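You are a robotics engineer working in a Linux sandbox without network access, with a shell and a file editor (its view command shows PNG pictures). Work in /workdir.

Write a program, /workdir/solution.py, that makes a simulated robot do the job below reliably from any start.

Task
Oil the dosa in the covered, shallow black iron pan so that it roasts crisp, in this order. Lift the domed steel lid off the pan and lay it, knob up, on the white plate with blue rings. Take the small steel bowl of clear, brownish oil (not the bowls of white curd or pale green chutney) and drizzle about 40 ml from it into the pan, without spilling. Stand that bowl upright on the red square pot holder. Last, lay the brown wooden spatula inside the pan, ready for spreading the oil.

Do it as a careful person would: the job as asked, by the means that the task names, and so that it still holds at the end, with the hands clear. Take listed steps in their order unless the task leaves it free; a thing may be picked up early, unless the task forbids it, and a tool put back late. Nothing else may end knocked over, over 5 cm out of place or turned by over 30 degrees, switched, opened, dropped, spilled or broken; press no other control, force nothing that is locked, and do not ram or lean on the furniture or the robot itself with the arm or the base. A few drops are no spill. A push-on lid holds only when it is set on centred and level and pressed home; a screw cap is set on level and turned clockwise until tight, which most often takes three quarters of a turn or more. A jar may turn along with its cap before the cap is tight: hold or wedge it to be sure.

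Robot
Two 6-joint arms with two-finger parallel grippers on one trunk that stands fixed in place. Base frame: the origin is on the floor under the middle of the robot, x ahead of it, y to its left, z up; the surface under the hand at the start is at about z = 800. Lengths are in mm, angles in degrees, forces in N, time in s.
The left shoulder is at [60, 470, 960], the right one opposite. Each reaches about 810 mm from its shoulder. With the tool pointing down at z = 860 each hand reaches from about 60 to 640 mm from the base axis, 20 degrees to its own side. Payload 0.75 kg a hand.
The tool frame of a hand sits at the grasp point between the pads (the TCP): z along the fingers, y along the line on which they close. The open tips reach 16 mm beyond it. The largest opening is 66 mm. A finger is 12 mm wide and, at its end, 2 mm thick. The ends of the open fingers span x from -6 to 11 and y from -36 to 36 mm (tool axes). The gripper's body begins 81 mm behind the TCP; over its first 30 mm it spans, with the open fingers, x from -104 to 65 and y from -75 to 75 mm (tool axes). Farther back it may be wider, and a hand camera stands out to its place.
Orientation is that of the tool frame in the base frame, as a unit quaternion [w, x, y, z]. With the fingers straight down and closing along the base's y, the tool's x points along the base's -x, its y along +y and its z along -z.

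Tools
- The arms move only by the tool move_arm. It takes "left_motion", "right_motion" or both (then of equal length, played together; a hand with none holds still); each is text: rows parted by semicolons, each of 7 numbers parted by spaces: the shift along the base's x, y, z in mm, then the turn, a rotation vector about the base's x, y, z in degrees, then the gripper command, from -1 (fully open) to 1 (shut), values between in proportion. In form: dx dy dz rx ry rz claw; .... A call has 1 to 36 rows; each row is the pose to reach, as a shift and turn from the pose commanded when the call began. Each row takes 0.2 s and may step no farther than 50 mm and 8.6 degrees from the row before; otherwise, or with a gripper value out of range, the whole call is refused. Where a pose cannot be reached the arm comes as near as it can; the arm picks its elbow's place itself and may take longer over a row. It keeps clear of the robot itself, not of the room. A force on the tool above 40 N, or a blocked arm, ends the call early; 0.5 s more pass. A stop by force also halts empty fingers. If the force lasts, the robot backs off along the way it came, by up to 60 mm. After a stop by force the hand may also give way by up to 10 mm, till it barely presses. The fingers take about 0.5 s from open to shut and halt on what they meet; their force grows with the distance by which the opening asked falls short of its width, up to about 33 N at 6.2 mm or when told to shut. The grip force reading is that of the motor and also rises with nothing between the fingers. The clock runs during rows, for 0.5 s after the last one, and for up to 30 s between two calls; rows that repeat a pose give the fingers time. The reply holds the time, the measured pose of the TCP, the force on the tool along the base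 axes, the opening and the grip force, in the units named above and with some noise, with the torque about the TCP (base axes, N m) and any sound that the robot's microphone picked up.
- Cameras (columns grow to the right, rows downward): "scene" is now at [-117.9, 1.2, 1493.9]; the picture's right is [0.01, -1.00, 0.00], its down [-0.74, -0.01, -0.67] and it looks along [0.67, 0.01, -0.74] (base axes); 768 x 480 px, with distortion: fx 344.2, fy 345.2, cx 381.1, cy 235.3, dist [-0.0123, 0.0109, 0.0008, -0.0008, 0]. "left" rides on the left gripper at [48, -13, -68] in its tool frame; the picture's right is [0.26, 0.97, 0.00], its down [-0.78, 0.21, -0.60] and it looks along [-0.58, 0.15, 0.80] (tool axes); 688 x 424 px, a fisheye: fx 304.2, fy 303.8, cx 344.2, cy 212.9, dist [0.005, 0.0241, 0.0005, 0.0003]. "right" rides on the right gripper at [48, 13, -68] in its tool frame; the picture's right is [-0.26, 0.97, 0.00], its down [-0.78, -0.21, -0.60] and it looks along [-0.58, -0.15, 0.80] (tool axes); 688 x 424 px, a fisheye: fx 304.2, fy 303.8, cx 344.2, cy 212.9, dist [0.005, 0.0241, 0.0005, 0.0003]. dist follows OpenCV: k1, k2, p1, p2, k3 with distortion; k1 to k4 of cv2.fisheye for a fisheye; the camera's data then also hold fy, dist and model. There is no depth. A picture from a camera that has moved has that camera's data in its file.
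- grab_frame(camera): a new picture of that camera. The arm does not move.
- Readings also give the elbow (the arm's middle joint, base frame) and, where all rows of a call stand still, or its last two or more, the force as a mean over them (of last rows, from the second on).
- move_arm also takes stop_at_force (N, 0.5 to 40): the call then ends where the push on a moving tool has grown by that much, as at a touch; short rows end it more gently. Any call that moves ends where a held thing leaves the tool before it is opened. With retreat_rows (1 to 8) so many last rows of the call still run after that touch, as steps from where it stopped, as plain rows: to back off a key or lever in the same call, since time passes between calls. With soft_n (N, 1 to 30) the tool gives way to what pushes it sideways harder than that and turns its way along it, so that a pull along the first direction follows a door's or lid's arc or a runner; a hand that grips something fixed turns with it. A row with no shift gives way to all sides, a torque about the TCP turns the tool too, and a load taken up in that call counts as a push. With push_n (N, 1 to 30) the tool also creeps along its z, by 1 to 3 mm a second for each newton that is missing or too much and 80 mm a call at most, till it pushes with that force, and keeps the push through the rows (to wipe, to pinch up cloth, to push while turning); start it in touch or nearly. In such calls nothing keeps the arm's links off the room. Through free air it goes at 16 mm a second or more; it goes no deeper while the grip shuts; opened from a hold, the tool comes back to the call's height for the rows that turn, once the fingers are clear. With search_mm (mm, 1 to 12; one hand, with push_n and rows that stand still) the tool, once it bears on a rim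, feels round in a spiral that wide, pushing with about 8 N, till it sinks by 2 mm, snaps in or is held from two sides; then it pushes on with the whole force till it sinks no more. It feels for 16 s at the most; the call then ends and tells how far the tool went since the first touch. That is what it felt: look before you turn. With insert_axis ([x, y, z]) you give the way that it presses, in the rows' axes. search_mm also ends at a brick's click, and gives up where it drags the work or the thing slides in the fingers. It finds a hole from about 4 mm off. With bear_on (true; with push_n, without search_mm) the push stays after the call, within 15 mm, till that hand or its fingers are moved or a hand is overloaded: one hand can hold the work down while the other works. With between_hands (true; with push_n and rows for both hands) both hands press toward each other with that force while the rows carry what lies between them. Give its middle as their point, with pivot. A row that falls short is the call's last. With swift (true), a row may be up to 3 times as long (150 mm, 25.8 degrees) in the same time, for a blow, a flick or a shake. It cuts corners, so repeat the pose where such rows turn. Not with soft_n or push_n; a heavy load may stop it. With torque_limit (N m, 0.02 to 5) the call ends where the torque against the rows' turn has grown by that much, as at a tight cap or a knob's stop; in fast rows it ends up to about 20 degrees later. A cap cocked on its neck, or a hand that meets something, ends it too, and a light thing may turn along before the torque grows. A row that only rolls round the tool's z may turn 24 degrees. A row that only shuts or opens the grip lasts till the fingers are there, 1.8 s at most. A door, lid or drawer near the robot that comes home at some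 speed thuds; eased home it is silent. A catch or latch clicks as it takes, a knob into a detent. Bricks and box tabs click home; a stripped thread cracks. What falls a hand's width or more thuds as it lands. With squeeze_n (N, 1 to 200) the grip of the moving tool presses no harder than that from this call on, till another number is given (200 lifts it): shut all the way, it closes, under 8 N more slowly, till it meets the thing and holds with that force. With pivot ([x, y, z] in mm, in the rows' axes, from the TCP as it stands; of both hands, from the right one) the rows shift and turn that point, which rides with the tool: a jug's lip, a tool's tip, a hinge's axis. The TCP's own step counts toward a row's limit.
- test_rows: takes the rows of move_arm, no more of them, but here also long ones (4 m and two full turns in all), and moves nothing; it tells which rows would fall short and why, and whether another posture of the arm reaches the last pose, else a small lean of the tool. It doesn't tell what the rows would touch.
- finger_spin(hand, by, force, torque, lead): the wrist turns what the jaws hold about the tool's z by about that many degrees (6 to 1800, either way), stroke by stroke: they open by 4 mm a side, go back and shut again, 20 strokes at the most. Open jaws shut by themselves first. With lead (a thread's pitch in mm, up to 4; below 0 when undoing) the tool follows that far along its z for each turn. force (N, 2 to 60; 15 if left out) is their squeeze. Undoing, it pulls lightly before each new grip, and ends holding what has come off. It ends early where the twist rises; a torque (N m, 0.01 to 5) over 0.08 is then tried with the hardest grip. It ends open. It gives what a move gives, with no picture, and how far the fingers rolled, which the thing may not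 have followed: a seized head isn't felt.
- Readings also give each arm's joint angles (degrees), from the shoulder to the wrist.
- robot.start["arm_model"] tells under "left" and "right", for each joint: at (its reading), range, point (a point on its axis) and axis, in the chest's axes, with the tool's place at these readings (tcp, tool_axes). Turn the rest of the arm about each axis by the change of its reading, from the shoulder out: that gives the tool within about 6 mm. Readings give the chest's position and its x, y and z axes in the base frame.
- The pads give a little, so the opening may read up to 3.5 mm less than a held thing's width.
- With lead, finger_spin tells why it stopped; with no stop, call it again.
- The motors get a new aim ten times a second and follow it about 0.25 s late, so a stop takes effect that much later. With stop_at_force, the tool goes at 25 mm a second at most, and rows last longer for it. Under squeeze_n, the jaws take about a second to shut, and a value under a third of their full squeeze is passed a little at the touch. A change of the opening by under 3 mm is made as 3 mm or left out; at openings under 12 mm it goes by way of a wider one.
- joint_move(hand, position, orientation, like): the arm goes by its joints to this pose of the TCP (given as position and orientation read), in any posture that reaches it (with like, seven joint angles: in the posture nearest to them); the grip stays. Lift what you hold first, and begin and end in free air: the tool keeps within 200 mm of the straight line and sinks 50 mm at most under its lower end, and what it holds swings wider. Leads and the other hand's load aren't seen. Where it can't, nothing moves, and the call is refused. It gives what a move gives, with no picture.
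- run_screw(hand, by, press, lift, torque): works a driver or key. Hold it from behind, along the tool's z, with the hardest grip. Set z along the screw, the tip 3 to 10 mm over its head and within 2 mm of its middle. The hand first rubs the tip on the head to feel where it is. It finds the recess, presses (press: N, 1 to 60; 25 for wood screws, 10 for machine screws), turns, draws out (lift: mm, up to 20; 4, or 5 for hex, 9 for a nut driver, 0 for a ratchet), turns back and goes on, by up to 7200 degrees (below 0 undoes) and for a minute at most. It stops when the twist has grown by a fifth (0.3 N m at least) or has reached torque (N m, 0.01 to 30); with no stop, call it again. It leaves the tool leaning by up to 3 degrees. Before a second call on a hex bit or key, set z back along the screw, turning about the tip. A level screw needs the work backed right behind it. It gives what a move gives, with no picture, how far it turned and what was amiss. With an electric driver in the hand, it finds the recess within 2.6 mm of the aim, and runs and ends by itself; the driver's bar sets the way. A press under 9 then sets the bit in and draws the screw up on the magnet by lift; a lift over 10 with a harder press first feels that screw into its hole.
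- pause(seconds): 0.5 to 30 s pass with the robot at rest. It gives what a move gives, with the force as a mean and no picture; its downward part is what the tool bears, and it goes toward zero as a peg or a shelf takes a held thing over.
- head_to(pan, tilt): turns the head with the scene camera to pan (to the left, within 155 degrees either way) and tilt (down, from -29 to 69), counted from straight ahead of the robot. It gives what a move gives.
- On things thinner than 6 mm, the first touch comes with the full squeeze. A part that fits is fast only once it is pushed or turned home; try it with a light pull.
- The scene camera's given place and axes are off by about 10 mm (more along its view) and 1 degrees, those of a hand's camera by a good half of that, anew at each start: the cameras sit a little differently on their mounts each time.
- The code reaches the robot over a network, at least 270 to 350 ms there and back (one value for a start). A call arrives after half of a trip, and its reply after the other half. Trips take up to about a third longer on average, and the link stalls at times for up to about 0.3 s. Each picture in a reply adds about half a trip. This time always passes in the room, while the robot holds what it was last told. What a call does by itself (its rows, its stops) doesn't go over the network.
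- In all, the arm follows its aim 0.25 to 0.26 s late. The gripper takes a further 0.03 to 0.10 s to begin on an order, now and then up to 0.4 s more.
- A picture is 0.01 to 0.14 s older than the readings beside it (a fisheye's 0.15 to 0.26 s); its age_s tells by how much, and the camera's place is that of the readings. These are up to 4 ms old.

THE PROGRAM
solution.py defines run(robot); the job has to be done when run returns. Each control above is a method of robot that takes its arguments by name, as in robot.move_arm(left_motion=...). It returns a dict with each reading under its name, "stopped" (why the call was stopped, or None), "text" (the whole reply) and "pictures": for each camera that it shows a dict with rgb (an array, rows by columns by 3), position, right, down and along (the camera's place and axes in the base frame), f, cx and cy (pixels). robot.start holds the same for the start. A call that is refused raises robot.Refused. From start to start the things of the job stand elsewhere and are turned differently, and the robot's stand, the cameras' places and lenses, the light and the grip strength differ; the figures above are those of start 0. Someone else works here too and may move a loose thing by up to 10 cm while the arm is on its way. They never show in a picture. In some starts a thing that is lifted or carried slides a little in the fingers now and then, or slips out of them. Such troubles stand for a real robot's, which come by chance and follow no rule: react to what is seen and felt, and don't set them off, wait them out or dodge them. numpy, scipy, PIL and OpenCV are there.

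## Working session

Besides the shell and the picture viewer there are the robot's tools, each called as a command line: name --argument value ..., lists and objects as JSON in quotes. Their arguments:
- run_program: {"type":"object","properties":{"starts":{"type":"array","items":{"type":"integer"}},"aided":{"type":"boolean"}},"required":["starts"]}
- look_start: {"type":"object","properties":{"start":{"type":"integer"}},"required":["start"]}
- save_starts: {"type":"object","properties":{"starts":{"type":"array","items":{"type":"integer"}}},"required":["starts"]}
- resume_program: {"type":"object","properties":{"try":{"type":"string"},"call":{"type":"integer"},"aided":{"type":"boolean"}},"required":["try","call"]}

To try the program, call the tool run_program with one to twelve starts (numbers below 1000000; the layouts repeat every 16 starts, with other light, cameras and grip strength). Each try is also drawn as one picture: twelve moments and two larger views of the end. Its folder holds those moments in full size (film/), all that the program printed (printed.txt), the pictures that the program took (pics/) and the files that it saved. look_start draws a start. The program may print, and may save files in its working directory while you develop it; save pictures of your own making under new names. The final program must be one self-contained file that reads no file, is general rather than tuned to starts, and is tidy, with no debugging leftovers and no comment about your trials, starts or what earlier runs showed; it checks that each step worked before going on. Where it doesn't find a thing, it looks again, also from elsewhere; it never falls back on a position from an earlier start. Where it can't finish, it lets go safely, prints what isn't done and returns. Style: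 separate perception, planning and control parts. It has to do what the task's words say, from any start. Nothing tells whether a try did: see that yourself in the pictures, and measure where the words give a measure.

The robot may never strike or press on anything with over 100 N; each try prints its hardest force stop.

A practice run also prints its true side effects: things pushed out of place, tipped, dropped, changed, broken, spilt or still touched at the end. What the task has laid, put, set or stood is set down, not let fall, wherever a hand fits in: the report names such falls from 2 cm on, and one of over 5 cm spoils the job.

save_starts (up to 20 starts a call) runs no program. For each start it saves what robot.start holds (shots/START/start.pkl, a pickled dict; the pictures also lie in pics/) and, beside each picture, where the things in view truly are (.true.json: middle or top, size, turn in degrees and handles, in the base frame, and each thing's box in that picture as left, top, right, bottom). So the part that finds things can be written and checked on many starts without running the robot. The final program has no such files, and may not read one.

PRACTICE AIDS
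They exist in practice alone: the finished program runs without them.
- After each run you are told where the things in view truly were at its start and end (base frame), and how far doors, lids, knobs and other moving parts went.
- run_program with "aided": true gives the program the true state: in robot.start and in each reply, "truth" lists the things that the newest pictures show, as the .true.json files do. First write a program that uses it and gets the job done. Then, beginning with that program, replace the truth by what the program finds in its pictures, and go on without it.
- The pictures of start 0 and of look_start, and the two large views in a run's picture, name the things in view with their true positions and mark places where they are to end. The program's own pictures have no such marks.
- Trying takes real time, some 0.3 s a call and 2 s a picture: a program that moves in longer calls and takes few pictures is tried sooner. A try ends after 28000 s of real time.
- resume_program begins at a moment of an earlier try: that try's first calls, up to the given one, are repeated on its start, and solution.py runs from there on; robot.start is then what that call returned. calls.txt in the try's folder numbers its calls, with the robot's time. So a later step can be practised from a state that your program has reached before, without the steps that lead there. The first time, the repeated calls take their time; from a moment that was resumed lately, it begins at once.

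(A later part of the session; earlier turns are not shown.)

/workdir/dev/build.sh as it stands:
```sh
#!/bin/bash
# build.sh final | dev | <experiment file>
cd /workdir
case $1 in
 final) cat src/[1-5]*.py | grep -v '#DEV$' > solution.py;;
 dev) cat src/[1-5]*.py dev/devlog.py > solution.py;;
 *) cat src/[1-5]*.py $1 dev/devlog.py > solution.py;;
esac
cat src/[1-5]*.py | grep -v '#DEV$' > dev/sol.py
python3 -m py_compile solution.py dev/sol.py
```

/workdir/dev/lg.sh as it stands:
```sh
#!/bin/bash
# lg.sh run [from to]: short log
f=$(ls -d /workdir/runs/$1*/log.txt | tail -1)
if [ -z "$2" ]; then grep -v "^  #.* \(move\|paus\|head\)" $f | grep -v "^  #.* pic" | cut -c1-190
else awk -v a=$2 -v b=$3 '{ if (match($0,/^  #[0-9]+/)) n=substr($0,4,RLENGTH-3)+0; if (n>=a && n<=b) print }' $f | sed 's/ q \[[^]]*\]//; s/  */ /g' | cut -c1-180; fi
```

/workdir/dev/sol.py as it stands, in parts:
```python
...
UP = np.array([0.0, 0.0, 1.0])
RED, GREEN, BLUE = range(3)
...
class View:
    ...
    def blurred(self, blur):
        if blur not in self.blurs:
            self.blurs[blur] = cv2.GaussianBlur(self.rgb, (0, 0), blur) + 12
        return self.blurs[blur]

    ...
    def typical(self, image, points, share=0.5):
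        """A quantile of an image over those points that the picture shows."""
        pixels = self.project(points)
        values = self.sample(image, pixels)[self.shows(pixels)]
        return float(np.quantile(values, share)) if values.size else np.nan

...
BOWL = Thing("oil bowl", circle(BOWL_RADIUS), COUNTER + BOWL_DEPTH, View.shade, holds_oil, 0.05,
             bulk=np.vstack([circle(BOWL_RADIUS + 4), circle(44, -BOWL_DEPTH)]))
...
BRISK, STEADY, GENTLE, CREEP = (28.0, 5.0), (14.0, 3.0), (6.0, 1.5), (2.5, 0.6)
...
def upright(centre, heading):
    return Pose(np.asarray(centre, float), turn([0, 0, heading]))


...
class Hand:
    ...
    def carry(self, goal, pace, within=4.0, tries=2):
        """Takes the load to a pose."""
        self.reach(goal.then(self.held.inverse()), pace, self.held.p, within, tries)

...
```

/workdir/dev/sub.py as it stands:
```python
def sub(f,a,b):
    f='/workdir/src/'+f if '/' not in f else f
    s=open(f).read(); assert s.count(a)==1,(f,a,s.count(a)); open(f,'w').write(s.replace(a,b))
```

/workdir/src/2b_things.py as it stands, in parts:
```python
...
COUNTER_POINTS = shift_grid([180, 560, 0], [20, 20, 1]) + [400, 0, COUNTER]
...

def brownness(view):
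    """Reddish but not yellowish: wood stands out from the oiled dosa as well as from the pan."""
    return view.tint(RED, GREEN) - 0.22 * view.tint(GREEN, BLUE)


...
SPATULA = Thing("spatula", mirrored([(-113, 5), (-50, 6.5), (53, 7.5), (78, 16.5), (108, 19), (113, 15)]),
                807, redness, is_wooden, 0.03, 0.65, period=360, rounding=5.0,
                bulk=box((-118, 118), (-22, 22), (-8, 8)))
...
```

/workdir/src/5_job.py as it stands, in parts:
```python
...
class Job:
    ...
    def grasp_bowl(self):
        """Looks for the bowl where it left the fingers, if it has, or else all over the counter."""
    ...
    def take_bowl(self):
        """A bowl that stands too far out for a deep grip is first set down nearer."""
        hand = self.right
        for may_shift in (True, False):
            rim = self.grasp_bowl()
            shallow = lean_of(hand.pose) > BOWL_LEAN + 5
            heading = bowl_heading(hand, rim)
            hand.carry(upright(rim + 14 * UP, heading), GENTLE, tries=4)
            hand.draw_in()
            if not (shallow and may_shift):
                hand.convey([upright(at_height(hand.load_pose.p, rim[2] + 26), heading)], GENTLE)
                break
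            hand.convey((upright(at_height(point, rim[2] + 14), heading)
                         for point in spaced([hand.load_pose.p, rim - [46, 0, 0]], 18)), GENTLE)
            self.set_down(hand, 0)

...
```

```bash
cd /workdir && cat > /tmp/p4.py <<'E'
import sys; sys.path.insert(0,'dev')
from sub import sub
sub('2b_things.py','''def brownness(view):''','''def warmth(view):
    """How much redder than grey, which holds even where the counter and the wood glare."""
    red, rest = view.blurred(0.8)[..., RED], view.blurred(0.8)[..., GREEN:].mean(-1)
    return np.clip((red - rest) / view.typical(rest, COUNTER_POINTS), -1, 0.6)


def brownness(view):''')
sub('2b_things.py','807, redness, is_wooden','807, warmth, is_wooden')
E
python3 /tmp/p4.py; dev/build.sh dev; python3 - <<'E'
import pickle,glob
for f in sorted(glob.glob('/workdir/runs/024_start48/v*.pkl'))[8:24]:
    p,rd,t=pickle.load(open(f,'rb')); print(f[-15:-4],[(o['centre'],o.get('tilt')) for o in t or [] if o['name'] in('oil spoon','steel oil bowl')])
E
dev/lg.sh 024_start48 53 95 | grep "move" | cut -c1-100
```

```text
/v038_scene [([738.0, -116.0, 831.0], 0)]
/v039_scene [([738.0, -116.0, 831.0], 0)]
/v040_scene [([738.0, -116.0, 831.0], 0)]
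/v041_scene [([738.0, -116.0, 831.0], 0)]
/v043_right [([738.0, -116.0, 831.0], 0), ([615.0, -150.0, 807.0], 0)]
/v046_right [([738.0, -116.0, 831.0], 0), ([615.0, -150.0, 807.0], 0)]
/v048_right [([738.0, -116.0, 831.0], 0), ([615.0, -150.0, 807.0], 0)]
/v050_right [([738.0, -116.0, 831.0], 0), ([615.0, -150.0, 807.0], 0)]
/v086_right [([692.0, -105.0, 831.0], 0), ([615.0, -150.0, 807.0], 0)]
/v089_right [([692.0, -105.0, 831.0], 0), ([615.0, -150.0, 807.0], 0)]
/v091_right [([692.0, -105.0, 831.0], 0), ([615.0, -150.0, 807.0], 0)]
/v093_right [([692.0, -105.0, 831.0], 0), ([615.0, -150.0, 807.0], 0)]
/v129_scene [([453.0, 81.0, 858.0], 10), ([610.0, -151.0, 807.0], 13)]
8/v133_left [([452.0, 82.0, 861.0], 10), ([610.0, -151.0, 807.0], 13)]
8/v136_left [([448.0, 80.0, 858.0], 1), ([610.0, -151.0, 807.0], 13)]
/v137_scene [([448.0, 81.0, 858.0], 1), ([610.0, -151.0, 807.0], 13)]
 #53 move r 3 t 112.9 [695.4, -72.0, 858.1] hd 45.5 lean 60.3 yz -0.5 F [7.0, 2.2, 4.4] w 8.4 32.8 
 #54 move r 6 t 115.0 [695.6, -73.4, 864.8] hd 45.4 lean 60.2 yz -7.6 F [8.7, 2.5, -7.8] w 6.3 32.9 
 #55 move r 3 t 116.5 [694.1, -72.3, 866.0] hd 45.8 lean 60.2 yz -7.4 F [5.1, 2.8, -10.1] w 5.9 33.0
 #56 move r 3 t 118.1 [694.4, -71.1, 870.0] hd 45.8 lean 60.7 yz -7.3 F [16.3, 5.6, -11.0] w 4.9 32.
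 #57 move r 5 t 120.0 [697.3, -70.4, 881.0] hd 45.2 lean 60.1 yz -6.8 F [3.5, 1.3, -13.7] w 4.9 32.4
 #58 move r 3 t 121.3 [694.2, -71.1, 873.9] hd 45.6 lean 59.8 yz -6.5 F [-21.4, -8.6, 1.1] w 4.9 32.
 #59 move r 2 t 122.6 [694.6, -71.3, 871.0] hd 45.6 lean 60.9 yz -7.4 F [-4.8, -1.5, 0.8] w 4.9 32.9
 #60 move r 5 t 124.5 [696.4, -70.7, 880.9] hd 45.9 lean 59.9 yz -7.1 F [-2.4, 0.4, -11.7] w 4.9 33.
 #61 move r 3 t 126.0 [691.8, -72.1, 870.7] hd 46.0 lean 60.6 yz -7.2 F [16.6, 6.0, -11.8] w 4.9 32.
 #62 move r 5 t 127.8 [693.4, -71.5, 879.2] hd 45.8 lean 59.9 yz -7.0 F [5.4, 1.7, -15.4] w 4.9 33.2
 #63 move r 3 t 129.2 [690.4, -70.9, 873.1] hd 46.1 lean 59.8 yz -6.7 F [-21.9, -8.5, 2.4] w 4.9 32.
 #64 move r 2 t 130.4 [691.9, -70.7, 873.9] hd 45.9 lean 61.1 yz -7.5 F [8.9, 1.9, -1.9] w 4.9 32.5 
 #65 move r 4 t 132.2 [692.3, -70.4, 878.7] hd 46.1 lean 60.2 yz -7.1 F [-2.0, 0.7, -11.1] w 4.9 33.
 #66 move r 3 t 133.6 [689.3, -72.5, 870.8] hd 45.5 lean 60.2 yz -7.2 F [29.7, 11.0, -14.0] w 4.9 33
 #67 move r 5 t 135.6 [690.8, -70.6, 880.3] hd 45.9 lean 60.2 yz -7.2 F [3.9, 2.3, -13.9] w 4.9 33.1
 #68 move r 3 t 136.9 [687.1, -71.0, 872.3] hd 46.3 lean 59.7 yz -7.0 F [-19.7, -7.3, 1.9] w 4.9 33.
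 #69 move r 2 t 138.2 [688.7, -71.5, 871.7] hd 45.7 lean 60.8 yz -7.3 F [9.1, 2.4, -1.6] w 4.9 33.0 
 #70 move r 5 t 140.3 [689.5, -71.1, 878.0] hd 45.6 lean 60.2 yz -7.2 F [1.5, 1.4, -12.9] w 4.9 33.0
 #71 move r 3 t 141.8 [686.6, -71.3, 871.6] hd 46.1 lean 60.1 yz -7.1 F [28.0, 10.9, -14.8] w 4.9 32
 #72 move r 5 t 143.7 [687.8, -71.4, 883.1] hd 45.7 lean 60.8 yz -7.4 F [2.1, 1.6, -14.2] w 4.9 33.0
 #73 move r 4 t 145.4 [680.1, -70.7, 869.6] hd 46.1 lean 60.9 yz -7.8 F [23.3, 8.4, -10.5] w 4.9 33.
 #74 move r 5 t 147.3 [681.1, -70.5, 876.7] hd 45.6 lean 59.6 yz -6.4 F [12.1, 7.2, -18.3] w 4.9 33.
 #75 move r 3 t 148.5 [679.1, -71.1, 873.0] hd 45.9 lean 59.1 yz -6.1 F [-18.3, -6.9, 1.1] w 4.9 33.
 #76 move r 3 t 150.0 [680.2, -70.1, 873.8] hd 46.0 lean 60.9 yz -7.2 F [20.8, 7.0, -10.8] w 4.9 33.
 #77 move r 4 t 151.7 [666.0, -69.8, 870.1] hd 45.7 lean 61.0 yz -8.1 F [19.4, 4.5, -15.5] w 4.9 33.
 #78 move r 4 t 153.4 [648.9, -72.8, 870.7] hd 45.4 lean 60.8 yz -7.5 F [17.0, 7.6, -16.7] w 4.9 33.
 #79 move r 3 t 154.9 [646.6, -71.4, 869.1] hd 45.8 lean 61.3 yz -8.1 F [6.2, 1.9, -2.3] w 4.9 33.1 
 #80 move r 3 t 156.3 [646.2, -70.8, 868.6] hd 46.0 lean 61.4 yz -8.5 F [0.4, -1.3, 2.4] w 4.9 33.2 
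 #81 move r 2 t 157.6 [644.8, -70.2, 867.2] hd 46.2 lean 60.8 yz -8.5 F [-1.5, -1.0, 2.2] w 4.9 33.1
 #82 move r 3 t 159.3 [645.3, -70.6, 867.4] hd 45.5 lean 61.2 yz -7.9 F [0.4, 1.3, -1.6] w 38.8 0.2 
 #83 move r 10 t 162.3 [647.1, -71.3, 915.9] hd 45.3 lean 61.1 yz -8.1 F [1.0, 1.5, -7.1] w 38.8 0.0
 #84 move r 21 t 167.4 [308.8, -458.1, 1152.1] hd -0.2 lean 20.9 yz -1.7 F [1.6, 1.7, -8.5] w 65.8 0
 #85 move r 16 t 171.6 [545.7, -161.4, 1016.4] hd 34.6 lean 24.2 yz -0.7 F [-19.6, -14.5, -7.3] w 65
 #87 move r 3 t 174.5 [544.9, -159.4, 1016.8] hd 35.0 lean 24.2 yz -0.1 F [-12.0, -8.0, -2.6] w 39.9
 #88 move r 11 t 177.6 [618.5, -114.3, 925.0] hd 45.0 lean 45.1 yz -3.2 F [-12.4, -5.9, 2.4] w 39.9 
 #90 move r 3 t 180.2 [616.5, -98.9, 921.0] hd 44.9 lean 45.1 yz -3.0 F [-19.3, -12.8, 0.8] w 39.9 0
 #92 move r 5 t 183.2 [644.5, -72.5, 884.6] hd 45.1 lean 44.5 yz -1.5 F [-26.2, -16.6, 0.0] w 39.9 0
 #94 move r 4 t 185.8 [652.7, -66.3, 871.2] hd 45.0 lean 44.4 yz -1.0 F [-29.2, -18.9, 1.7] w 39.9 0
 #95 move r 5 t 187.6 [651.6, -66.2, 849.8] hd 44.9 lean 44.3 yz -0.9 F [2.6, 0.6, 5.6] w 39.9 0.2 s
```

```bash
cd /workdir && dev/lg.sh 024_start59 50 128 | grep -v "pic scene" | sed 's/hd [0-9.-]* //; s/F \[[^]]*\] //; s/(.wooden.*//' | cut -c1-105
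```

```text
 #50 pic right ('steel oil', [688.0, -116.0, 831.0], 0) 
homing oil bowl <[ 691.1 -120.3 864. ] tilt [-1.1 0.6] sup 0.99 yaw 0>
 #51 move r 5 t 106.9 [648.9, -97.7, 888.8] lean 45.7 yz -0.7 w 39.9 0.0 
 #52 pic right ('steel oil', [688.0, -116.0, 831.0], 0) 
homing oil bowl <[ 691.6 -120. 862.3] tilt [0.2 0. ] sup 0.90 yaw 0>
 #53 move r 4 t 109.6 [657.3, -90.9, 876.1] lean 45.9 yz -0.8 w 39.9 0.1 
 #54 move r 5 t 111.5 [656.9, -90.6, 854.3] lean 44.9 yz -0.1 w 39.9 0.0 
MOVED 55 steel oil bowl [688.0, -116.0, 831.0] [679.0, -117.0, 831.0] -90.0 -101.0
 #55 move r 3 t 113.2 [657.3, -90.8, 854.7] lean 45.0 yz -0.7 w 8.0 33.0 
 #56 move r 6 t 115.3 [654.7, -90.8, 853.8] lean 44.3 yz -6.7 w 6.5 33.4 
 #57 move r 4 t 116.9 [656.4, -90.2, 863.1] lean 45.1 yz -7.5 w 6.5 33.2 
 #58 move r 2 t 118.2 [659.3, -91.3, 871.9] lean 45.9 yz -8.0 w 6.5 33.2 
 #59 move r 5 t 120.2 [662.5, -89.5, 901.3] lean 47.0 yz -8.7 w 2.7 33.1 
TROUBLE the oil bowl is slipping
 #60 move r 7 t 122.5 [659.0, -89.3, 882.9] lean 47.9 yz -9.4 w 3.4 32.8 
 #61 move r 3 t 124.0 [658.5, -89.6, 878.1] lean 47.8 yz -9.4 w 3.8 32.9 
 #62 move r 3 t 125.5 [659.1, -89.7, 874.4] lean 47.8 yz -9.3 w 3.8 33.6 
 #63 move r 3 t 126.9 [659.8, -89.6, 874.3] lean 48.1 yz -9.2 w 3.8 32.9 
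 #64 move r 3 t 128.4 [660.3, -89.4, 874.2] lean 48.4 yz -9.3 w 3.8 33.7 
 #65 move r 3 t 129.9 [660.9, -89.1, 874.1] lean 48.6 yz -9.1 w 3.8 33.5 
 #66 move r 2 t 131.1 [660.9, -89.2, 874.1] lean 48.6 yz -9.2 w 3.8 32.8 
 #67 move r 3 t 133.7 [660.8, -89.2, 874.3] lean 48.6 yz -9.3 w 38.0 0.0 
 #68 move r 10 t 136.5 [659.1, -91.0, 910.6] lean 47.0 yz -8.8 w 38.0 0.1 
 #69 move r 4 t 138.2 [662.7, -89.2, 924.2] lean 48.5 yz -9.2 w 38.0 0.1 
 #70 move r 5 t 140.1 [660.2, -88.3, 944.9] lean 48.7 yz -9.5 w 38.0 0.1 
 #71 move r 5 t 141.9 [654.5, -89.9, 921.4] lean 48.0 yz -8.8 w 38.0 0.0 
 #72 move r 5 t 143.8 [653.4, -89.0, 947.0] lean 48.8 yz -9.6 w 38.0 0.0 
 #73 move r 5 t 145.7 [645.2, -90.4, 921.9] lean 47.8 yz -8.8 w 38.0 0.0 
 #74 move r 5 t 147.6 [643.8, -88.7, 948.2] lean 49.0 yz -9.6 w 38.0 0.1 
 #75 move r 6 t 149.7 [635.0, -91.5, 921.0] lean 47.9 yz -8.8 w 38.0 0.1 
 #76 move r 21 t 154.7 [300.7, -458.7, 1135.8] lean 22.9 yz -0.5 w 65.7 0.0 
followed pan with the dosa <[411.6 61.8 806. ] tilt [-0.1 -0.1] sup 0.89 yaw 0>
 #78 move r 16 t 160.0 [561.8, -177.5, 1015.9] lean 25.2 yz -0.1 w 65.7 0.0 
 #79 pic right ('steel oil', [696.0, -109.0, 831.0], 0) 
sighted oil bowl <[ 685.5 -105.6 862. ] tilt [ 0.8 -0.7] sup 0.98 yaw 0>
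 #80 move r 3 t 162.9 [562.0, -177.0, 1016.2] lean 25.3 yz -0.1 w 39.9 0.1 
 #81 move r 10 t 165.7 [620.8, -110.4, 926.1] lean 44.9 yz 0.7 w 39.9 0.1 
 #82 pic right ('steel oil', [696.0, -109.0, 831.0], 0) 
homing oil bowl <[ 699.3 -113.1 863.9] tilt [-0.7 0.7] sup 0.99 yaw 0>
 #83 move r 3 t 168.3 [633.8, -116.4, 931.2] lean 46.0 yz 0.2 w 39.9 0.1 
 #84 pic right ('steel oil', [696.0, -109.0, 831.0], 0) 
homing oil bowl <[ 699. -113.5 864. ] tilt [-0.7 0.7] sup 0.98 yaw 0>
 #85 move r 5 t 171.4 [656.8, -89.3, 890.0] lean 45.8 yz -0.6 w 39.9 0.0 
 #86 pic right ('steel oil', [696.0, -109.0, 831.0], 0) 
homing oil bowl <[ 700.3 -112.6 862.2] tilt [0.1 0. ] sup 0.97 yaw 0>
 #87 move r 5 t 174.2 [665.2, -83.4, 875.7] lean 45.3 yz -0.5 w 39.9 0.1 
 #88 move r 5 t 176.0 [665.9, -83.3, 852.7] lean 45.2 yz -0.5 w 39.9 0.8 
MOVED 89 steel oil bowl [696.0, -109.0, 831.0] [689.0, -111.0, 831.0] -84.0 -99.0
 #89 move r 3 t 177.7 [667.4, -83.9, 853.7] lean 45.3 yz -1.2 w 7.2 32.4 
 #90 move r 6 t 179.8 [665.3, -84.1, 853.7] lean 44.6 yz -7.2 w 5.7 33.0 
 #91 move r 4 t 181.6 [666.1, -83.0, 862.0] lean 45.3 yz -7.9 w 4.6 32.7 
 #92 move r 3 t 183.0 [668.3, -82.4, 870.3] lean 46.4 yz -8.3 w 4.6 33.2 
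 #93 move r 5 t 184.9 [670.7, -83.1, 889.6] lean 46.4 yz -8.8 w 4.6 32.6 
 #94 move r 5 t 186.7 [662.8, -85.3, 863.3] lean 45.6 yz -7.9 w 4.6 33.6 
 #95 move r 6 t 188.8 [664.0, -79.7, 896.8] lean 47.0 yz -8.4 w 4.6 33.3 
 #96 move r 6 t 190.8 [653.9, -84.4, 868.3] lean 46.2 yz -8.1 w 4.6 33.4 
 #97 move r 5 t 192.7 [656.4, -82.2, 895.4] lean 47.1 yz -8.6 w 4.6 33.7 
 #98 move r 6 t 194.8 [645.2, -85.8, 864.7] lean 45.9 yz -8.1 w 4.6 32.8 
 #99 move r 6 t 196.8 [647.3, -79.5, 896.7] lean 46.9 yz -8.3 w 4.6 33.1 
 #100 move r 6 t 198.9 [635.9, -85.1, 867.5] lean 46.0 yz -8.0 w 4.6 33.4 
 #101 move r 4 t 200.6 [636.8, -83.6, 882.0] lean 46.4 yz -8.3 w 4.6 32.7 
 #102 move r 6 t 202.7 [613.0, -84.1, 883.3] lean 45.7 yz -8.5 w 4.6 32.6 
 #103 move r 6 t 204.8 [589.4, -83.8, 881.8] lean 45.9 yz -8.3 w 4.6 33.2 
 #104 move r 5 t 207.4 [567.9, -81.7, 893.9] lean 47.1 yz -9.3 w 0.0 25.9 stopped in row 5 (right hand): 
TROUBLE the oil bowl slipped out of the fingers
 #105 move r 10 t 210.3 [569.0, -79.8, 942.0] lean 47.1 yz -8.8 w 0.0 25.5 
 #106 move r 19 t 214.9 [306.5, -458.9, 1146.0] lean 21.7 yz -1.1 w 65.4 0.1 
followed pan with the dosa <[411.8 62.4 806. ] tilt [-0.1 -0.1] sup 0.86 yaw 0>
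 #108 move r 14 t 219.8 [464.7, -172.1, 1017.6] lean 24.9 yz -0.2 w 65.4 0.1 
 #109 pic right ('steel oil', [601.0, -99.0, 836.0], 11) 
sighted oil bowl <[603.2 -90. 856.7] tilt [9.2 1.8] sup 0.73 yaw 0>
 #110 move r 3 t 222.8 [465.1, -171.3, 1017.5] lean 25.0 yz -0.3 w 39.5 0.0 
 #111 move r 12 t 226.0 [534.0, -92.5, 924.9] lean 37.6 yz 4.5 w 39.5 0.1 
 #112 move r 2 t 227.3 [538.1, -89.6, 927.7] lean 38.2 yz 4.5 w 39.5 0.1 
 #113 pic right ('steel oil', [601.0, -99.0, 836.0], 11) 
homing oil bowl <[ 607.7 -100.8 867.1] tilt [11. 1.8] sup 0.87 yaw 0>
 #114 move r 3 t 229.8 [542.1, -100.2, 934.6] lean 37.8 yz 4.7 w 39.5 0.0 
 #115 pic right ('steel oil', [601.0, -99.0, 836.0], 11) 
homing oil bowl <[ 607.4 -100.7 867.2] tilt [11. 1.7] sup 0.80 yaw 0>
 #116 move r 5 t 232.7 [563.9, -78.3, 902.3] lean 37.1 yz 5.3 w 39.5 0.1 
 #117 pic right ('steel oil', [601.0, -99.0, 836.0], 11) 
homing oil bowl <[ 608.9 -101. 867.2] tilt [11.2 1.7] sup 0.73 yaw 0>
 #118 move r 5 t 235.6 [572.9, -70.2, 886.1] lean 36.8 yz 6.0 w 39.5 0.1 
 #119 move r 5 t 237.4 [575.8, -71.5, 866.3] lean 36.3 yz 6.1 w 39.5 0.1 
 #120 move r 3 t 239.1 [578.0, -73.0, 866.7] lean 36.6 yz 5.8 w 5.7 32.8 
 #121 move r 12 t 242.6 [575.5, -73.1, 865.9] lean 44.7 yz -6.9 w 4.2 32.5 
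 #122 move r 3 t 244.0 [575.6, -73.0, 868.5] lean 45.3 yz -7.4 w 4.2 33.1 
 #123 move r 3 t 245.5 [580.9, -73.3, 875.4] lean 46.1 yz -7.7 w 4.2 32.9 
 #124 move r 4 t 247.2 [581.8, -72.2, 888.2] lean 46.4 yz -7.8 w 4.2 32.9 
 #125 move r 6 t 249.3 [556.8, -72.1, 891.4] lean 45.9 yz -8.0 w 4.2 33.2 
 #126 move r 5 t 251.2 [531.0, -75.6, 894.3] lean 45.8 yz -7.2 w 4.2 32.8 
 #127 move r 7 t 253.4 [505.2, -78.6, 896.8] lean 46.8 yz -7.3 w 4.2 33.6 
 #128 move r 6 t 255.5 [485.7, -64.9, 895.2] lean 46.1 yz -8.0 w 3.8 32.5 
```

```bash
cd /workdir && cat > /tmp/p5.py <<'E'
import sys; sys.path.insert(0,'dev')
from sub import sub
sub('5_job.py','''        """A bowl that stands too far out for a deep grip is first set down nearer."""
        hand = self.right
        for may_shift in (True, False):
            rim = self.grasp_bowl()
''','''        """A bowl that stands too far out for a deep grip is first set down nearer. From there it
        has less room before the spoon, so it is lifted higher."""
        hand = self.right
        for may_shift in (True, False):
            lift = 24 if BOWL.name in hand.parted else 14
            rim = self.grasp_bowl()
''')
sub('5_job.py','hand.carry(upright(rim + 14 * UP, heading), GENTLE, tries=4)','hand.carry(upright(rim + lift * UP, heading), GENTLE, tries=4)')
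E
python3 /tmp/p5.py; dev/build.sh dev/e23.py
```

```text
(no output)
```

run_program --starts '[33,34,43]' --aided true

```text
start 33: the program ran to its end; ended at 618 s after 257 calls; force stops 0; side effects: none; picture: runs/027_start33/film.png
truly, at the start (base frame, mm): steel pan lid middle [400.0, -50.0, 852.0], turned -90.0 degrees; dinner plate middle [380.0, 270.0, 812.0], turned -90.0 degrees; steel oil bowl middle [688.0, -216.0, 831.0], turned -90.0 degrees; iron dosa pan middle [400.0, -50.0, 813.0], turned -90.0 degrees; pot holder middle [411.0, -423.0, 806.0], turned -96.0 degrees; wooden spatula middle [234.0, -386.0, 807.0], turned 90.0 degrees; right burner knob middle [588.0, -24.0, 881.0], turned to 0.0 degrees (shut 0.0, open 170.0); middle burner knob middle [588.0, 207.0, 881.0], turned to 0.0 degrees (shut 0.0, open 170.0); oil spoon middle [565.0, -250.0, 807.0], turned 82.0 degrees; lid middle [722.0, -313.0, 940.0], turned -72.0 degrees; black pepper jar middle [780.0, -445.0, 1045.0], turned 180.0 degrees; oil jar middle [722.0, -313.0, 874.0], turned -72.0 degrees; iron turner middle [260.0, 441.0, 804.0], turned -90.0 degrees; turmeric jar middle [765.0, -445.0, 923.0], turned 180.0 degrees; spice rack middle [778.0, -443.0, 951.0], turned -90.0 degrees
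truly, at the end (base frame, mm): steel pan lid middle [416.0, 57.0, 851.0], turned -81.0 degrees; dinner plate middle [381.0, 274.0, 812.0], turned -89.0 degrees; steel oil bowl middle [688.0, -216.0, 831.0], turned -90.0 degrees; iron dosa pan middle [400.0, -50.0, 813.0], turned -90.0 degrees; pot holder middle [411.0, -423.0, 806.0], turned -96.0 degrees; wooden spatula middle [388.0, -105.0, 824.0], turned 50.0 degrees; iron turner middle [260.0, 441.0, 804.0], turned -90.0 degrees; left burner knob middle [588.0, 433.0, 881.0], turned to 0.0 degrees (shut 0.0, open 170.0); dish cloth middle [303.0, -753.0, 801.0], its own corners [[224.0, -668.0, 801.0], [219.0, -827.0, 801.0], [378.0, -834.0, 801.0], [383.0, -675.0, 801.0]], 100% lying open
truly, parts that move: right burner knob turns from 0 (shut) to 170 (open) degrees: 0 at the start, 0 to 0 on the way, 0 at the end; middle burner knob turns from 0 (shut) to 170 (open) degrees: 0 at the start, 0 to 0 on the way, 0 at the end; left burner knob turns from 0 (shut) to 170 (open) degrees: 0 at the start, 0 to 0 on the way, 0 at the end; top right drawers drawer slides from 0 (shut) to 475 (open) mm: 0 at the start, 0 to 0 on the way, 0 at the end
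Trouble: test drop of lid's knob.
Trouble: the lid's knob is not where it was seen.
Trouble: the lid's knob is not where it was seen.
Trouble: the lid's knob is not where it was seen.
Trouble: the lid's knob is not where it was seen.
Trouble: the lid's knob is not where it was seen.
Trouble: test drop of spatula.
Trouble: test drop of spatula.
Trouble: test drop of spatula.
Trouble: test drop of spatula.
Trouble: the spatula was not found.
Trouble: the spatula was not found.
Trouble: the spatula was not found.
False False

start 34: the program ran to its end; ended at 380 s after 187 calls; force stops 0; side effects: none; picture: runs/027_start34/film.png
truly, at the start (base frame, mm): steel pan lid middle [450.0, 0.0, 852.0], turned -90.0 degrees; dinner plate middle [495.0, 400.0, 812.0], turned -93.0 degrees; steel oil bowl middle [738.0, -166.0, 831.0], turned -90.0 degrees; iron dosa pan middle [450.0, 0.0, 813.0], turned -90.0 degrees; pot holder middle [471.0, -303.0, 806.0], turned 54.0 degrees; wooden spatula middle [298.0, -419.0, 807.0], turned -72.0 degrees; oil spoon middle [615.0, -200.0, 807.0], turned 82.0 degrees; right burner knob middle [638.0, 25.0, 881.0], turned to 0.0 degrees (shut 0.0, open 170.0); lid middle [771.0, -263.0, 940.0], turned -72.0 degrees; paprika jar middle [740.0, -395.0, 1045.0], turned 180.0 degrees; oil jar middle [771.0, -263.0, 874.0], turned -72.0 degrees; middle burner knob middle [638.0, 257.0, 881.0], turned to 0.0 degrees (shut 0.0, open 170.0)
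truly, at the end (base frame, mm): steel pan lid middle [507.0, 409.0, 851.0], turned -89.0 degrees; dinner plate middle [494.0, 401.0, 812.0], turned -94.0 degrees; steel oil bowl middle [738.0, -166.0, 831.0], turned -90.0 degrees; iron dosa pan middle [450.0, 0.0, 813.0], turned -90.0 degrees; pot holder middle [470.0, -304.0, 806.0], turned 54.0 degrees; wooden spatula middle [414.0, -142.0, 828.0], turned -109.0 degrees; iron turner middle [310.0, 491.0, 804.0], turned -90.0 degrees; dish cloth middle [353.0, -703.0, 801.0], its own corners [[274.0, -618.0, 801.0], [269.0, -777.0, 801.0], [428.0, -785.0, 801.0], [433.0, -625.0, 801.0]], 100% lying open; left burner knob middle [638.0, 483.0, 881.0], turned to 0.0 degrees (shut 0.0, open 170.0); paprika jar middle [740.0, -395.0, 1045.0], turned 180.0 degrees
truly, parts that move: right burner knob turns from 0 (shut) to 170 (open) degrees: 0 at the start, 0 to 0 on the way, 0 at the end; middle burner knob turns from 0 (shut) to 170 (open) degrees: 0 at the start, 0 to 0 on the way, 0 at the end; left burner knob turns from 0 (shut) to 170 (open) degrees: 0 at the start, 0 to 0 on the way, 0 at the end; top right drawers drawer slides from 0 (shut) to 475 (open) mm: 0 at the start, 0 to 0 on the way, 0 at the end; second right drawers drawer slides from 0 (shut) to 475 (open) mm: 0 at the start, 0 to 0 on the way, 0 at the end; right pot cupboard door turns from 0 (shut) to 108 (open) degrees: 0 at the start, 0 to 0 on the way, 0 at the end
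Trouble: test drop of lid's knob.
Trouble: test drop of lid's knob.
Trouble: test drop of lid's knob.
Trouble: the spatula is not where it was seen.
Trouble: test drop of spatula.
Trouble: the spatula is not where it was seen.
Trouble: test drop of spatula.
Trouble: the spatula is not where it was seen.
Trouble: the spatula is not where it was seen.
Trouble: the spatula is not where it was seen.
True False

start 43: the program ran to its end; ended at 360 s after 186 calls; force stops 0; side effects: none; picture: runs/027_start43/film.png
truly, at the start (base frame, mm): steel pan lid middle [400.0, 50.0, 852.0], turned -90.0 degrees; dinner plate middle [450.0, 410.0, 812.0], turned 88.0 degrees; steel oil bowl middle [688.0, -116.0, 831.0], turned -90.0 degrees; iron dosa pan middle [400.0, 50.0, 813.0], turned -90.0 degrees; pot holder middle [417.0, -275.0, 806.0], turned -117.0 degrees; wooden spatula middle [235.0, -301.0, 807.0], turned -103.0 degrees; oil spoon middle [565.0, -150.0, 807.0], turned 82.0 degrees; right burner knob middle [588.0, 76.0, 881.0], turned to 0.0 degrees (shut 0.0, open 170.0); lid middle [722.0, -213.0, 940.0], turned -72.0 degrees; cinnamon jar middle [685.0, -345.0, 923.0], turned 180.0 degrees; middle burner knob middle [588.0, 307.0, 881.0], turned to 0.0 degrees (shut 0.0, open 170.0); oil jar middle [722.0, -213.0, 874.0], turned -72.0 degrees
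truly, at the end (base frame, mm): steel pan lid middle [464.0, 419.0, 852.0], turned -90.0 degrees; dinner plate middle [449.0, 411.0, 812.0], turned 87.0 degrees; steel oil bowl middle [688.0, -116.0, 831.0], turned -90.0 degrees; iron dosa pan middle [400.0, 50.0, 813.0], turned -90.0 degrees; pot holder middle [417.0, -275.0, 806.0], turned -117.0 degrees; wooden spatula middle [344.0, -88.0, 827.0], turned -118.0 degrees; iron turner middle [260.0, 541.0, 804.0], turned -90.0 degrees; dish cloth middle [303.0, -653.0, 801.0], its own corners [[224.0, -568.0, 801.0], [219.0, -727.0, 801.0], [378.0, -734.0, 801.0], [383.0, -575.0, 801.0]], 100% lying open; left burner knob middle [588.0, 533.0, 881.0], turned to 0.0 degrees (shut 0.0, open 170.0); middle burner knob middle [588.0, 307.0, 881.0], turned to 0.0 degrees (shut 0.0, open 170.0); tongs middle [565.0, -595.0, 815.0], turned -90.0 degrees
truly, parts that move: right burner knob turns from 0 (shut) to 170 (open) degrees: 0 at the start, 0 to 0 on the way, 0 at the end; middle burner knob turns from 0 (shut) to 170 (open) degrees: 0 at the start, 0 to 0 on the way, 0 at the end; left burner knob turns from 0 (shut) to 170 (open) degrees: 0 at the start, 0 to 0 on the way, 0 at the end; top right drawers drawer slides from 0 (shut) to 475 (open) mm: 0 at the start, 0 to 0 on the way, 0 at the end; right pot cupboard door turns from 0 (shut) to 108 (open) degrees: 0 at the start, 0 to 0 on the way, 0 at the end; second right drawers drawer slides from 0 (shut) to 475 (open) mm: 0 at the start, 0 to 0 on the way, 0 at the end
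Trouble: test drop of lid's knob.
Trouble: test drop of lid's knob.
Trouble: test drop of lid's knob.
Trouble: test drop of spatula.
Trouble: test drop of spatula.
Trouble: the spatula is not where it was seen.
Trouble: the spatula is not where it was seen.
Trouble: the spatula is not where it was seen.
Trouble: the spatula is not where it was seen.
Trouble: the spatula is not where it was seen.
True False
```

```bash
cd /workdir && for s in 33 34 43; do echo == $s; grep -B1 "^dropped\|^handle\|^homing lid\|^DROP" runs/027_start$s/log.txt | grep -v "^--\|move" | sed "s/('steel pan'/L/; s/('wooden sp'/S/; s/\.0//g; s/  */ /g" | awk '/^ #/{p=$0; next} {print $0, "|", p; p=""}' | cut -c1-215 | awk '!seen[substr($0,1,40)]++' | head -24; done
```

```text
== 33
homing lid's knob <[401.9 -44.9 880. ] tilt [ 0.6 -0.6] sup 0.73 yaw 0> |  #15 pic left L, [400, -50, 852], 0) S, [234, -386, 807], 0)
DROP lid's knob [399.5 26.8 910.4] | 
dropped lid's knob <[387.3 60.6 880.5] tilt [-0. 0.] sup 0.81 yaw 4> |  #28 pic scene L, [402, 51, 852], 10) S, [234, -386, 807], 0)
homing lid's knob <[397.3 62.5 886.3] tilt [-0.6 0.7] sup 0.55 yaw 0> |  #32 pic left L, [402, 51, 852], 10) S, [234, -386, 807], 0)
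dropped lid's knob <[387.2 60.6 880.5] tilt [-0. 0.] sup 0.81 yaw 4> |  #36 pic scene L, [402, 51, 852], 10) S, [234, -386, 807], 0)
homing lid's knob <[404.5 59.4 879.5] tilt [ 1.2 -0.3] sup 0.51 yaw 0> |  #40 pic left L, [402, 51, 852], 10) S, [234, -386, 807], 0)
homing lid's knob <[398.3 62. 885. ] tilt [-0.7 0.8] sup 0.54 yaw 0> |  #48 pic left L, [402, 51, 852], 10) S, [234, -386, 807], 0)
homing lid's knob <[396.8 62.3 886.9] tilt [-0.6 0.7] sup 0.55 yaw 0> |  #56 pic left L, [402, 51, 852], 10) S, [234, -386, 807], 0)
homing lid's knob <[394.8 62.9 888.8] tilt [ 0.4 -0.3] sup 0.50 yaw 0> |  #64 pic left L, [402, 51, 852], 10) S, [234, -386, 807], 0)
DROP spatula [ 306.5 -257.4 848.6] | 
dropped spatula <[ 303.9 -239.6 807. ] tilt [-0. -0.] sup 0.99 yaw 70> |  #102 pic scene L, [402, 51, 852], 10) S, [308, -249, 818], 6)
handle <[ 308.6 -258. 822.6] tilt [-2.5 -6.7] sup 0.99 yaw 70> <[ 308.8 -248.5 823.9] tilt [-1.2 -4.4] sup 10 yaw 73> |  #106 pic right L, [402, 51, 852], 10) S, [308, -249, 818], 6)
handle <[ 306.2 -257.3 822.6] tilt [-2.5 -6.7] sup 0.99 yaw 73> <[ 306.3 -258.9 824. ] tilt [-1.2 -4.7] sup 0.96 yaw 73> |  #108 pic right L, [402, 51, 852], 10) S, [308, -249, 818], 6)
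DROP spatula [ 334.7 -199.8 848.9] | 
dropped spatula <[ 338.5 -185.6 807. ] tilt [-0. -0.] sup 0.84 yaw 57> |  #130 pic scene L, [402, 51, 852], 10) S, [336, -193, 827], 10)
handle <[ 337.9 -203.7 829.2] tilt [-5.6 -8.5] sup 0.84 yaw 57> <[ 335.7 -192.8 833.3] tilt [-4.1 -6.9] sup 0.93 yaw 64> |  #134 pic right L, [402, 51, 852], 10) S, [336, -193, 827], 10)
handle <[ 331.9 -200.7 829.2] tilt [-5.6 -8.5] sup 0.84 yaw 64> <[ 333.3 -200.9 831.5] tilt [-4. -6.8] sup 0.88 yaw 64> |  #136 pic right L, [402, 51, 852], 10) S, [336, -193, 827], 10)
DROP spatula [ 354.8 -157.9 848.2] | 
dropped spatula <[ 354.5 -146.4 820. ] tilt [0. 0.] sup 0.64 yaw 49> |  #156 pic scene L, [402, 52, 852], 10) S, [358, -152, 835], 48)
handle <[ 362.1 -168. 829.7] tilt [5.7 6.7] sup 0.64 yaw 49> <[ 370.9 -135.4 835.5] tilt [7.3 7.9] sup 0.94 yaw 54> |  #160 pic right L, [402, 52, 852], 10) S, [358, -152, 835], 48)
handle <[ 352.2 -160.8 829.7] tilt [5.7 6.7] sup 0.64 yaw 54> <[ 359.7 -151.8 836.9] tilt [3.6 4.6] sup 0.89 yaw 53> |  #162 pic right L, [402, 52, 852], 10) S, [358, -152, 835], 48)
DROP spatula [ 376.2 -119.5 848.2] | 
== 34
homing lid's knob <[450.9 0. 879.5] tilt [ 0.6 -0.6] sup 0.85 yaw 0> |  #15 pic left L, [450, 0, 852], 0) S, [298, -419, 807], 0)
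DROP lid's knob [460.2 70.7 908.8] | 
dropped lid's knob <[471.4 60.1 880.5] tilt [-0. 0.] sup 0.79 yaw 4> |  #29 pic scene L, [459, 69, 858], 0) S, [298, -419, 807], 0)
homing lid's knob <[459.8 69.3 884.5] tilt [-0.4 0.3] sup 0.86 yaw 0> |  #33 pic left L, [459, 69, 858], 0) S, [298, -419, 807], 0)
DROP lid's knob [476.1 177.5 907.2] | 
dropped lid's knob <[489. 173.9 880.5] tilt [-0. -0.] sup 0.81 yaw 12> |  #47 pic scene L, [475, 179, 857], 1) S, [298, -419, 807], 0)
homing lid's knob <[475.7 179.4 883.6] tilt [0.2 0.1] sup 0.87 yaw 0> |  #51 pic left L, [475, 179, 857], 1) S, [298, -419, 807], 0)
DROP lid's knob [488.7 266.7 908.3] | 
dropped lid's knob <[502.3 263.6 880.5] tilt [-0. -0.] sup 0.85 yaw -4> |  #63 pic scene L, [487, 266, 857], 1) S, [298, -419, 807], 0)
homing lid's knob <[487.3 266.8 883.3] tilt [ 1.3 -0.2] sup 0.88 yaw 0> |  #67 pic left L, [487, 266, 857], 1) S, [298, -419, 807], 0)
DROP spatula [ 405.5 -196.9 886.9] | 
dropped spatula <[ 405.3 -214.4 820. ] tilt [-0. -0.] sup 0.60 yaw -99> |  #134 pic scene L, [507, 409, 851], 4) S, [404, -201, 823], 7)
handle <[ 406.1 -191.5 820.6] tilt [-1.2 -7.3] sup 0.60 yaw -99> <[ 400.9 -252.5 802.9] tilt [-1.1 -7. ] sup 0.38 yaw -97> |  #138 pic right L, [507, 409, 851], 4) S, [404, -201, 823], 7)
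dropped spatula <[ 405.5 -214. 820. ] tilt [-0. -0.] sup 0.62 yaw -99> |  #142 pic scene L, [507, 409, 851], 4) S, [404, -201, 823], 7)
handle <[ 406.1 -191.1 820.9] tilt [-1.2 -7.3] sup 0.62 yaw -99> <[ 403.5 -177.1 836. ] tilt [-1.3 -7.2] sup 0.54 yaw -94> |  #146 pic right L, [507, 409, 851], 4) S, [404, -201, 823], 7)
handle <[ 402.6 -190.9 820.9] tilt [-1.2 -7.3] sup 0.62 yaw -94> <[ 402.1 -222.5 830.1] tilt [-0.5 -4.9] sup 0.71 yaw -93> |  #149 pic right L, [507, 409, 851], 4) S, [404, -201, 823], 7)
DROP spatula [ 419.3 -133.3 848.5] | 
dropped spatula <[ 434.3 -163.2 807. ] tilt [0. 0.] sup 0.77 yaw -122> |  #167 pic scene L, [507, 409, 851], 4) S, [414, -142, 828], 13)
handle <[ 418.1 -135.3 827.7] tilt [-5.8 -9.3] sup 0.77 yaw -122> <[ 421.2 -121.4 827. ] tilt [-4.2 -8. ] sup 0.26 yaw -120> |  #171 pic right L, [507, 409, 851], 4) S, [414, -142, 828], 13)
dropped spatula <[ 434.5 -162.9 807. ] tilt [-0. -0.] sup 0.76 yaw -122> |  #174 pic scene L, [507, 409, 851], 4) S, [414, -142, 828], 13)
handle <[ 418.3 -135. 827.7] tilt [-5.8 -9.3] sup 0.76 yaw -122> <[ 414.5 -137.4 835.5] tilt [-4.3 -8. ] sup 0.24 yaw -120> |  #178 pic right L, [507, 409, 851], 4) S, [414, -142, 828], 13)
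dropped spatula <[ 433.6 -164. 807. ] tilt [-0. -0.] sup 0.78 yaw -122> |  #181 pic scene L, [507, 409, 851], 4) S, [414, -142, 828], 13)
handle <[ 417.7 -136.2 827.5] tilt [-5.7 -9.3] sup 0.78 yaw -122> <[ 419.1 -131.6 831.1] tilt [-4.1 -8. ] sup 0.23 yaw -120> |  #185 pic right L, [507, 409, 851], 4) S, [414, -142, 828], 13)
== 43
homing lid's knob <[402. 56.8 876.6] tilt [-0.6 0.6] sup 0.80 yaw 0> |  #15 pic left L, [400, 50, 852], 0) S, [235, -301, 807], 0)
DROP lid's knob [415.9 126.6 906.5] | 
dropped lid's knob <[427.7 169.4 880.5] tilt [-0. 0.] sup 0.83 yaw 4> |  #29 pic scene L, [414, 154, 851], 10) S, [235, -301, 807], 0)
homing lid's knob <[412. 165.2 881.3] tilt [-1.3 1.1] sup 0.59 yaw 0> |  #33 pic left L, [414, 154, 851], 10) S, [235, -301, 807], 0)
DROP lid's knob [436.4 270.1 904.3] | 
dropped lid's knob <[458.9 283.5 880.5] tilt [-0. -0.] sup 0.83 yaw 8> |  #47 pic scene L, [438, 267, 857], 1) S, [235, -301, 807], 0)
homing lid's knob <[439.2 270.4 881.4] tilt [0. 0.3] sup 0.81 yaw 0> |  #51 pic left L, [438, 267, 857], 1) S, [235, -301, 807], 0)
DROP lid's knob [452.3 358.6 904.7] | 
dropped lid's knob <[470. 386. 880.5] tilt [-0. 0.] sup 0.86 yaw -0> |  #65 pic scene L, [449, 364, 855], 10) S, [235, -301, 807], 0)
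homing lid's knob <[444.2 368.3 886.8] tilt [-0.3 0.1] sup 0.60 yaw 0> |  #69 pic left L, [449, 364, 855], 10) S, [235, -301, 807], 0)
DROP spatula [ 317. -136.9 848.9] | 
dropped spatula <[ 330.7 -135.1 807. ] tilt [-0. -0.] sup 0.93 yaw -122> |  #125 pic scene L, [464, 419, 852], 5) S, [312, -140, 820], 9)
handle <[ 317.4 -135.7 820.6] tilt [-3.9 -6.3] sup 0.93 yaw -122> <[ 310. -146.3 829.5] tilt [-2.6 -4.6] sup 0.55 yaw -114> |  #129 pic right L, [464, 419, 852], 5) S, [312, -140, 820], 9)
handle <[ 315.2 -134.7 820.6] tilt [-3.9 -6.3] sup 0.93 yaw -114> <[ 308.5 -156.5 823.1] tilt [-3.8 -6.1] sup 0.77 yaw -114> |  #131 pic right L, [464, 419, 852], 5) S, [312, -140, 820], 9)
DROP spatula [346.5 -78.9 848. ] | 
dropped spatula <[368. -85.7 807. ] tilt [-0. 0.] sup 0.78 yaw -127> |  #150 pic scene L, [464, 419, 852], 5) S, [344, -88, 827], 13)
handle <[350.2 -86.6 825.8] tilt [-6. -7.8] sup 0.78 yaw -127> <[354.2 -71.1 829.4] tilt [-5.9 -7.9] sup 0.30 yaw -126> |  #154 pic right L, [464, 419, 852], 5) S, [344, -88, 827], 13)
dropped spatula <[367.8 -86.1 807. ] tilt [-0. -0.] sup 0.78 yaw -128> |  #157 pic scene L, [464, 419, 852], 5) S, [344, -88, 827], 13)
handle <[350. -87. 825.8] tilt [-6. -7.8] sup 0.78 yaw -128> <[341.4 -91.1 837.3] tilt [-7.4 -9.3] sup 0.23 yaw -126> |  #161 pic right L, [464, 419, 852], 5) S, [344, -88, 827], 13)
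dropped spatula <[367.5 -86.2 807. ] tilt [-0. -0.] sup 0.78 yaw -127> |  #165 pic scene L, [464, 419, 852], 5) S, [344, -88, 827], 13)
handle <[349.8 -87. 825.8] tilt [-6. -7.8] sup 0.78 yaw -127> <[346. -82.4 835.8] tilt [-5.9 -7.9] sup 0.29 yaw -125> |  #169 pic right L, [464, 419, 852], 5) S, [344, -88, 827], 13)
dropped spatula <[367.4 -86.2 807. ] tilt [-0. -0.] sup 0.79 yaw -127> |  #173 pic scene L, [464, 419, 852], 5) S, [344, -88, 827], 13)
handle <[349.7 -87. 825.8] tilt [-6. -7.9] sup 0.79 yaw -127> <[354.4 -71. 832.2] tilt [-4.6 -6.6] sup 0.26 yaw -124> |  #177 pic right L, [464, 419, 852], 5) S, [344, -88, 827], 13)
dropped spatula <[367.9 -85.8 807. ] tilt [-0. 0.] sup 0.77 yaw -127> |  #181 pic scene L, [464, 419, 852], 5) S, [344, -88, 827], 13)
```

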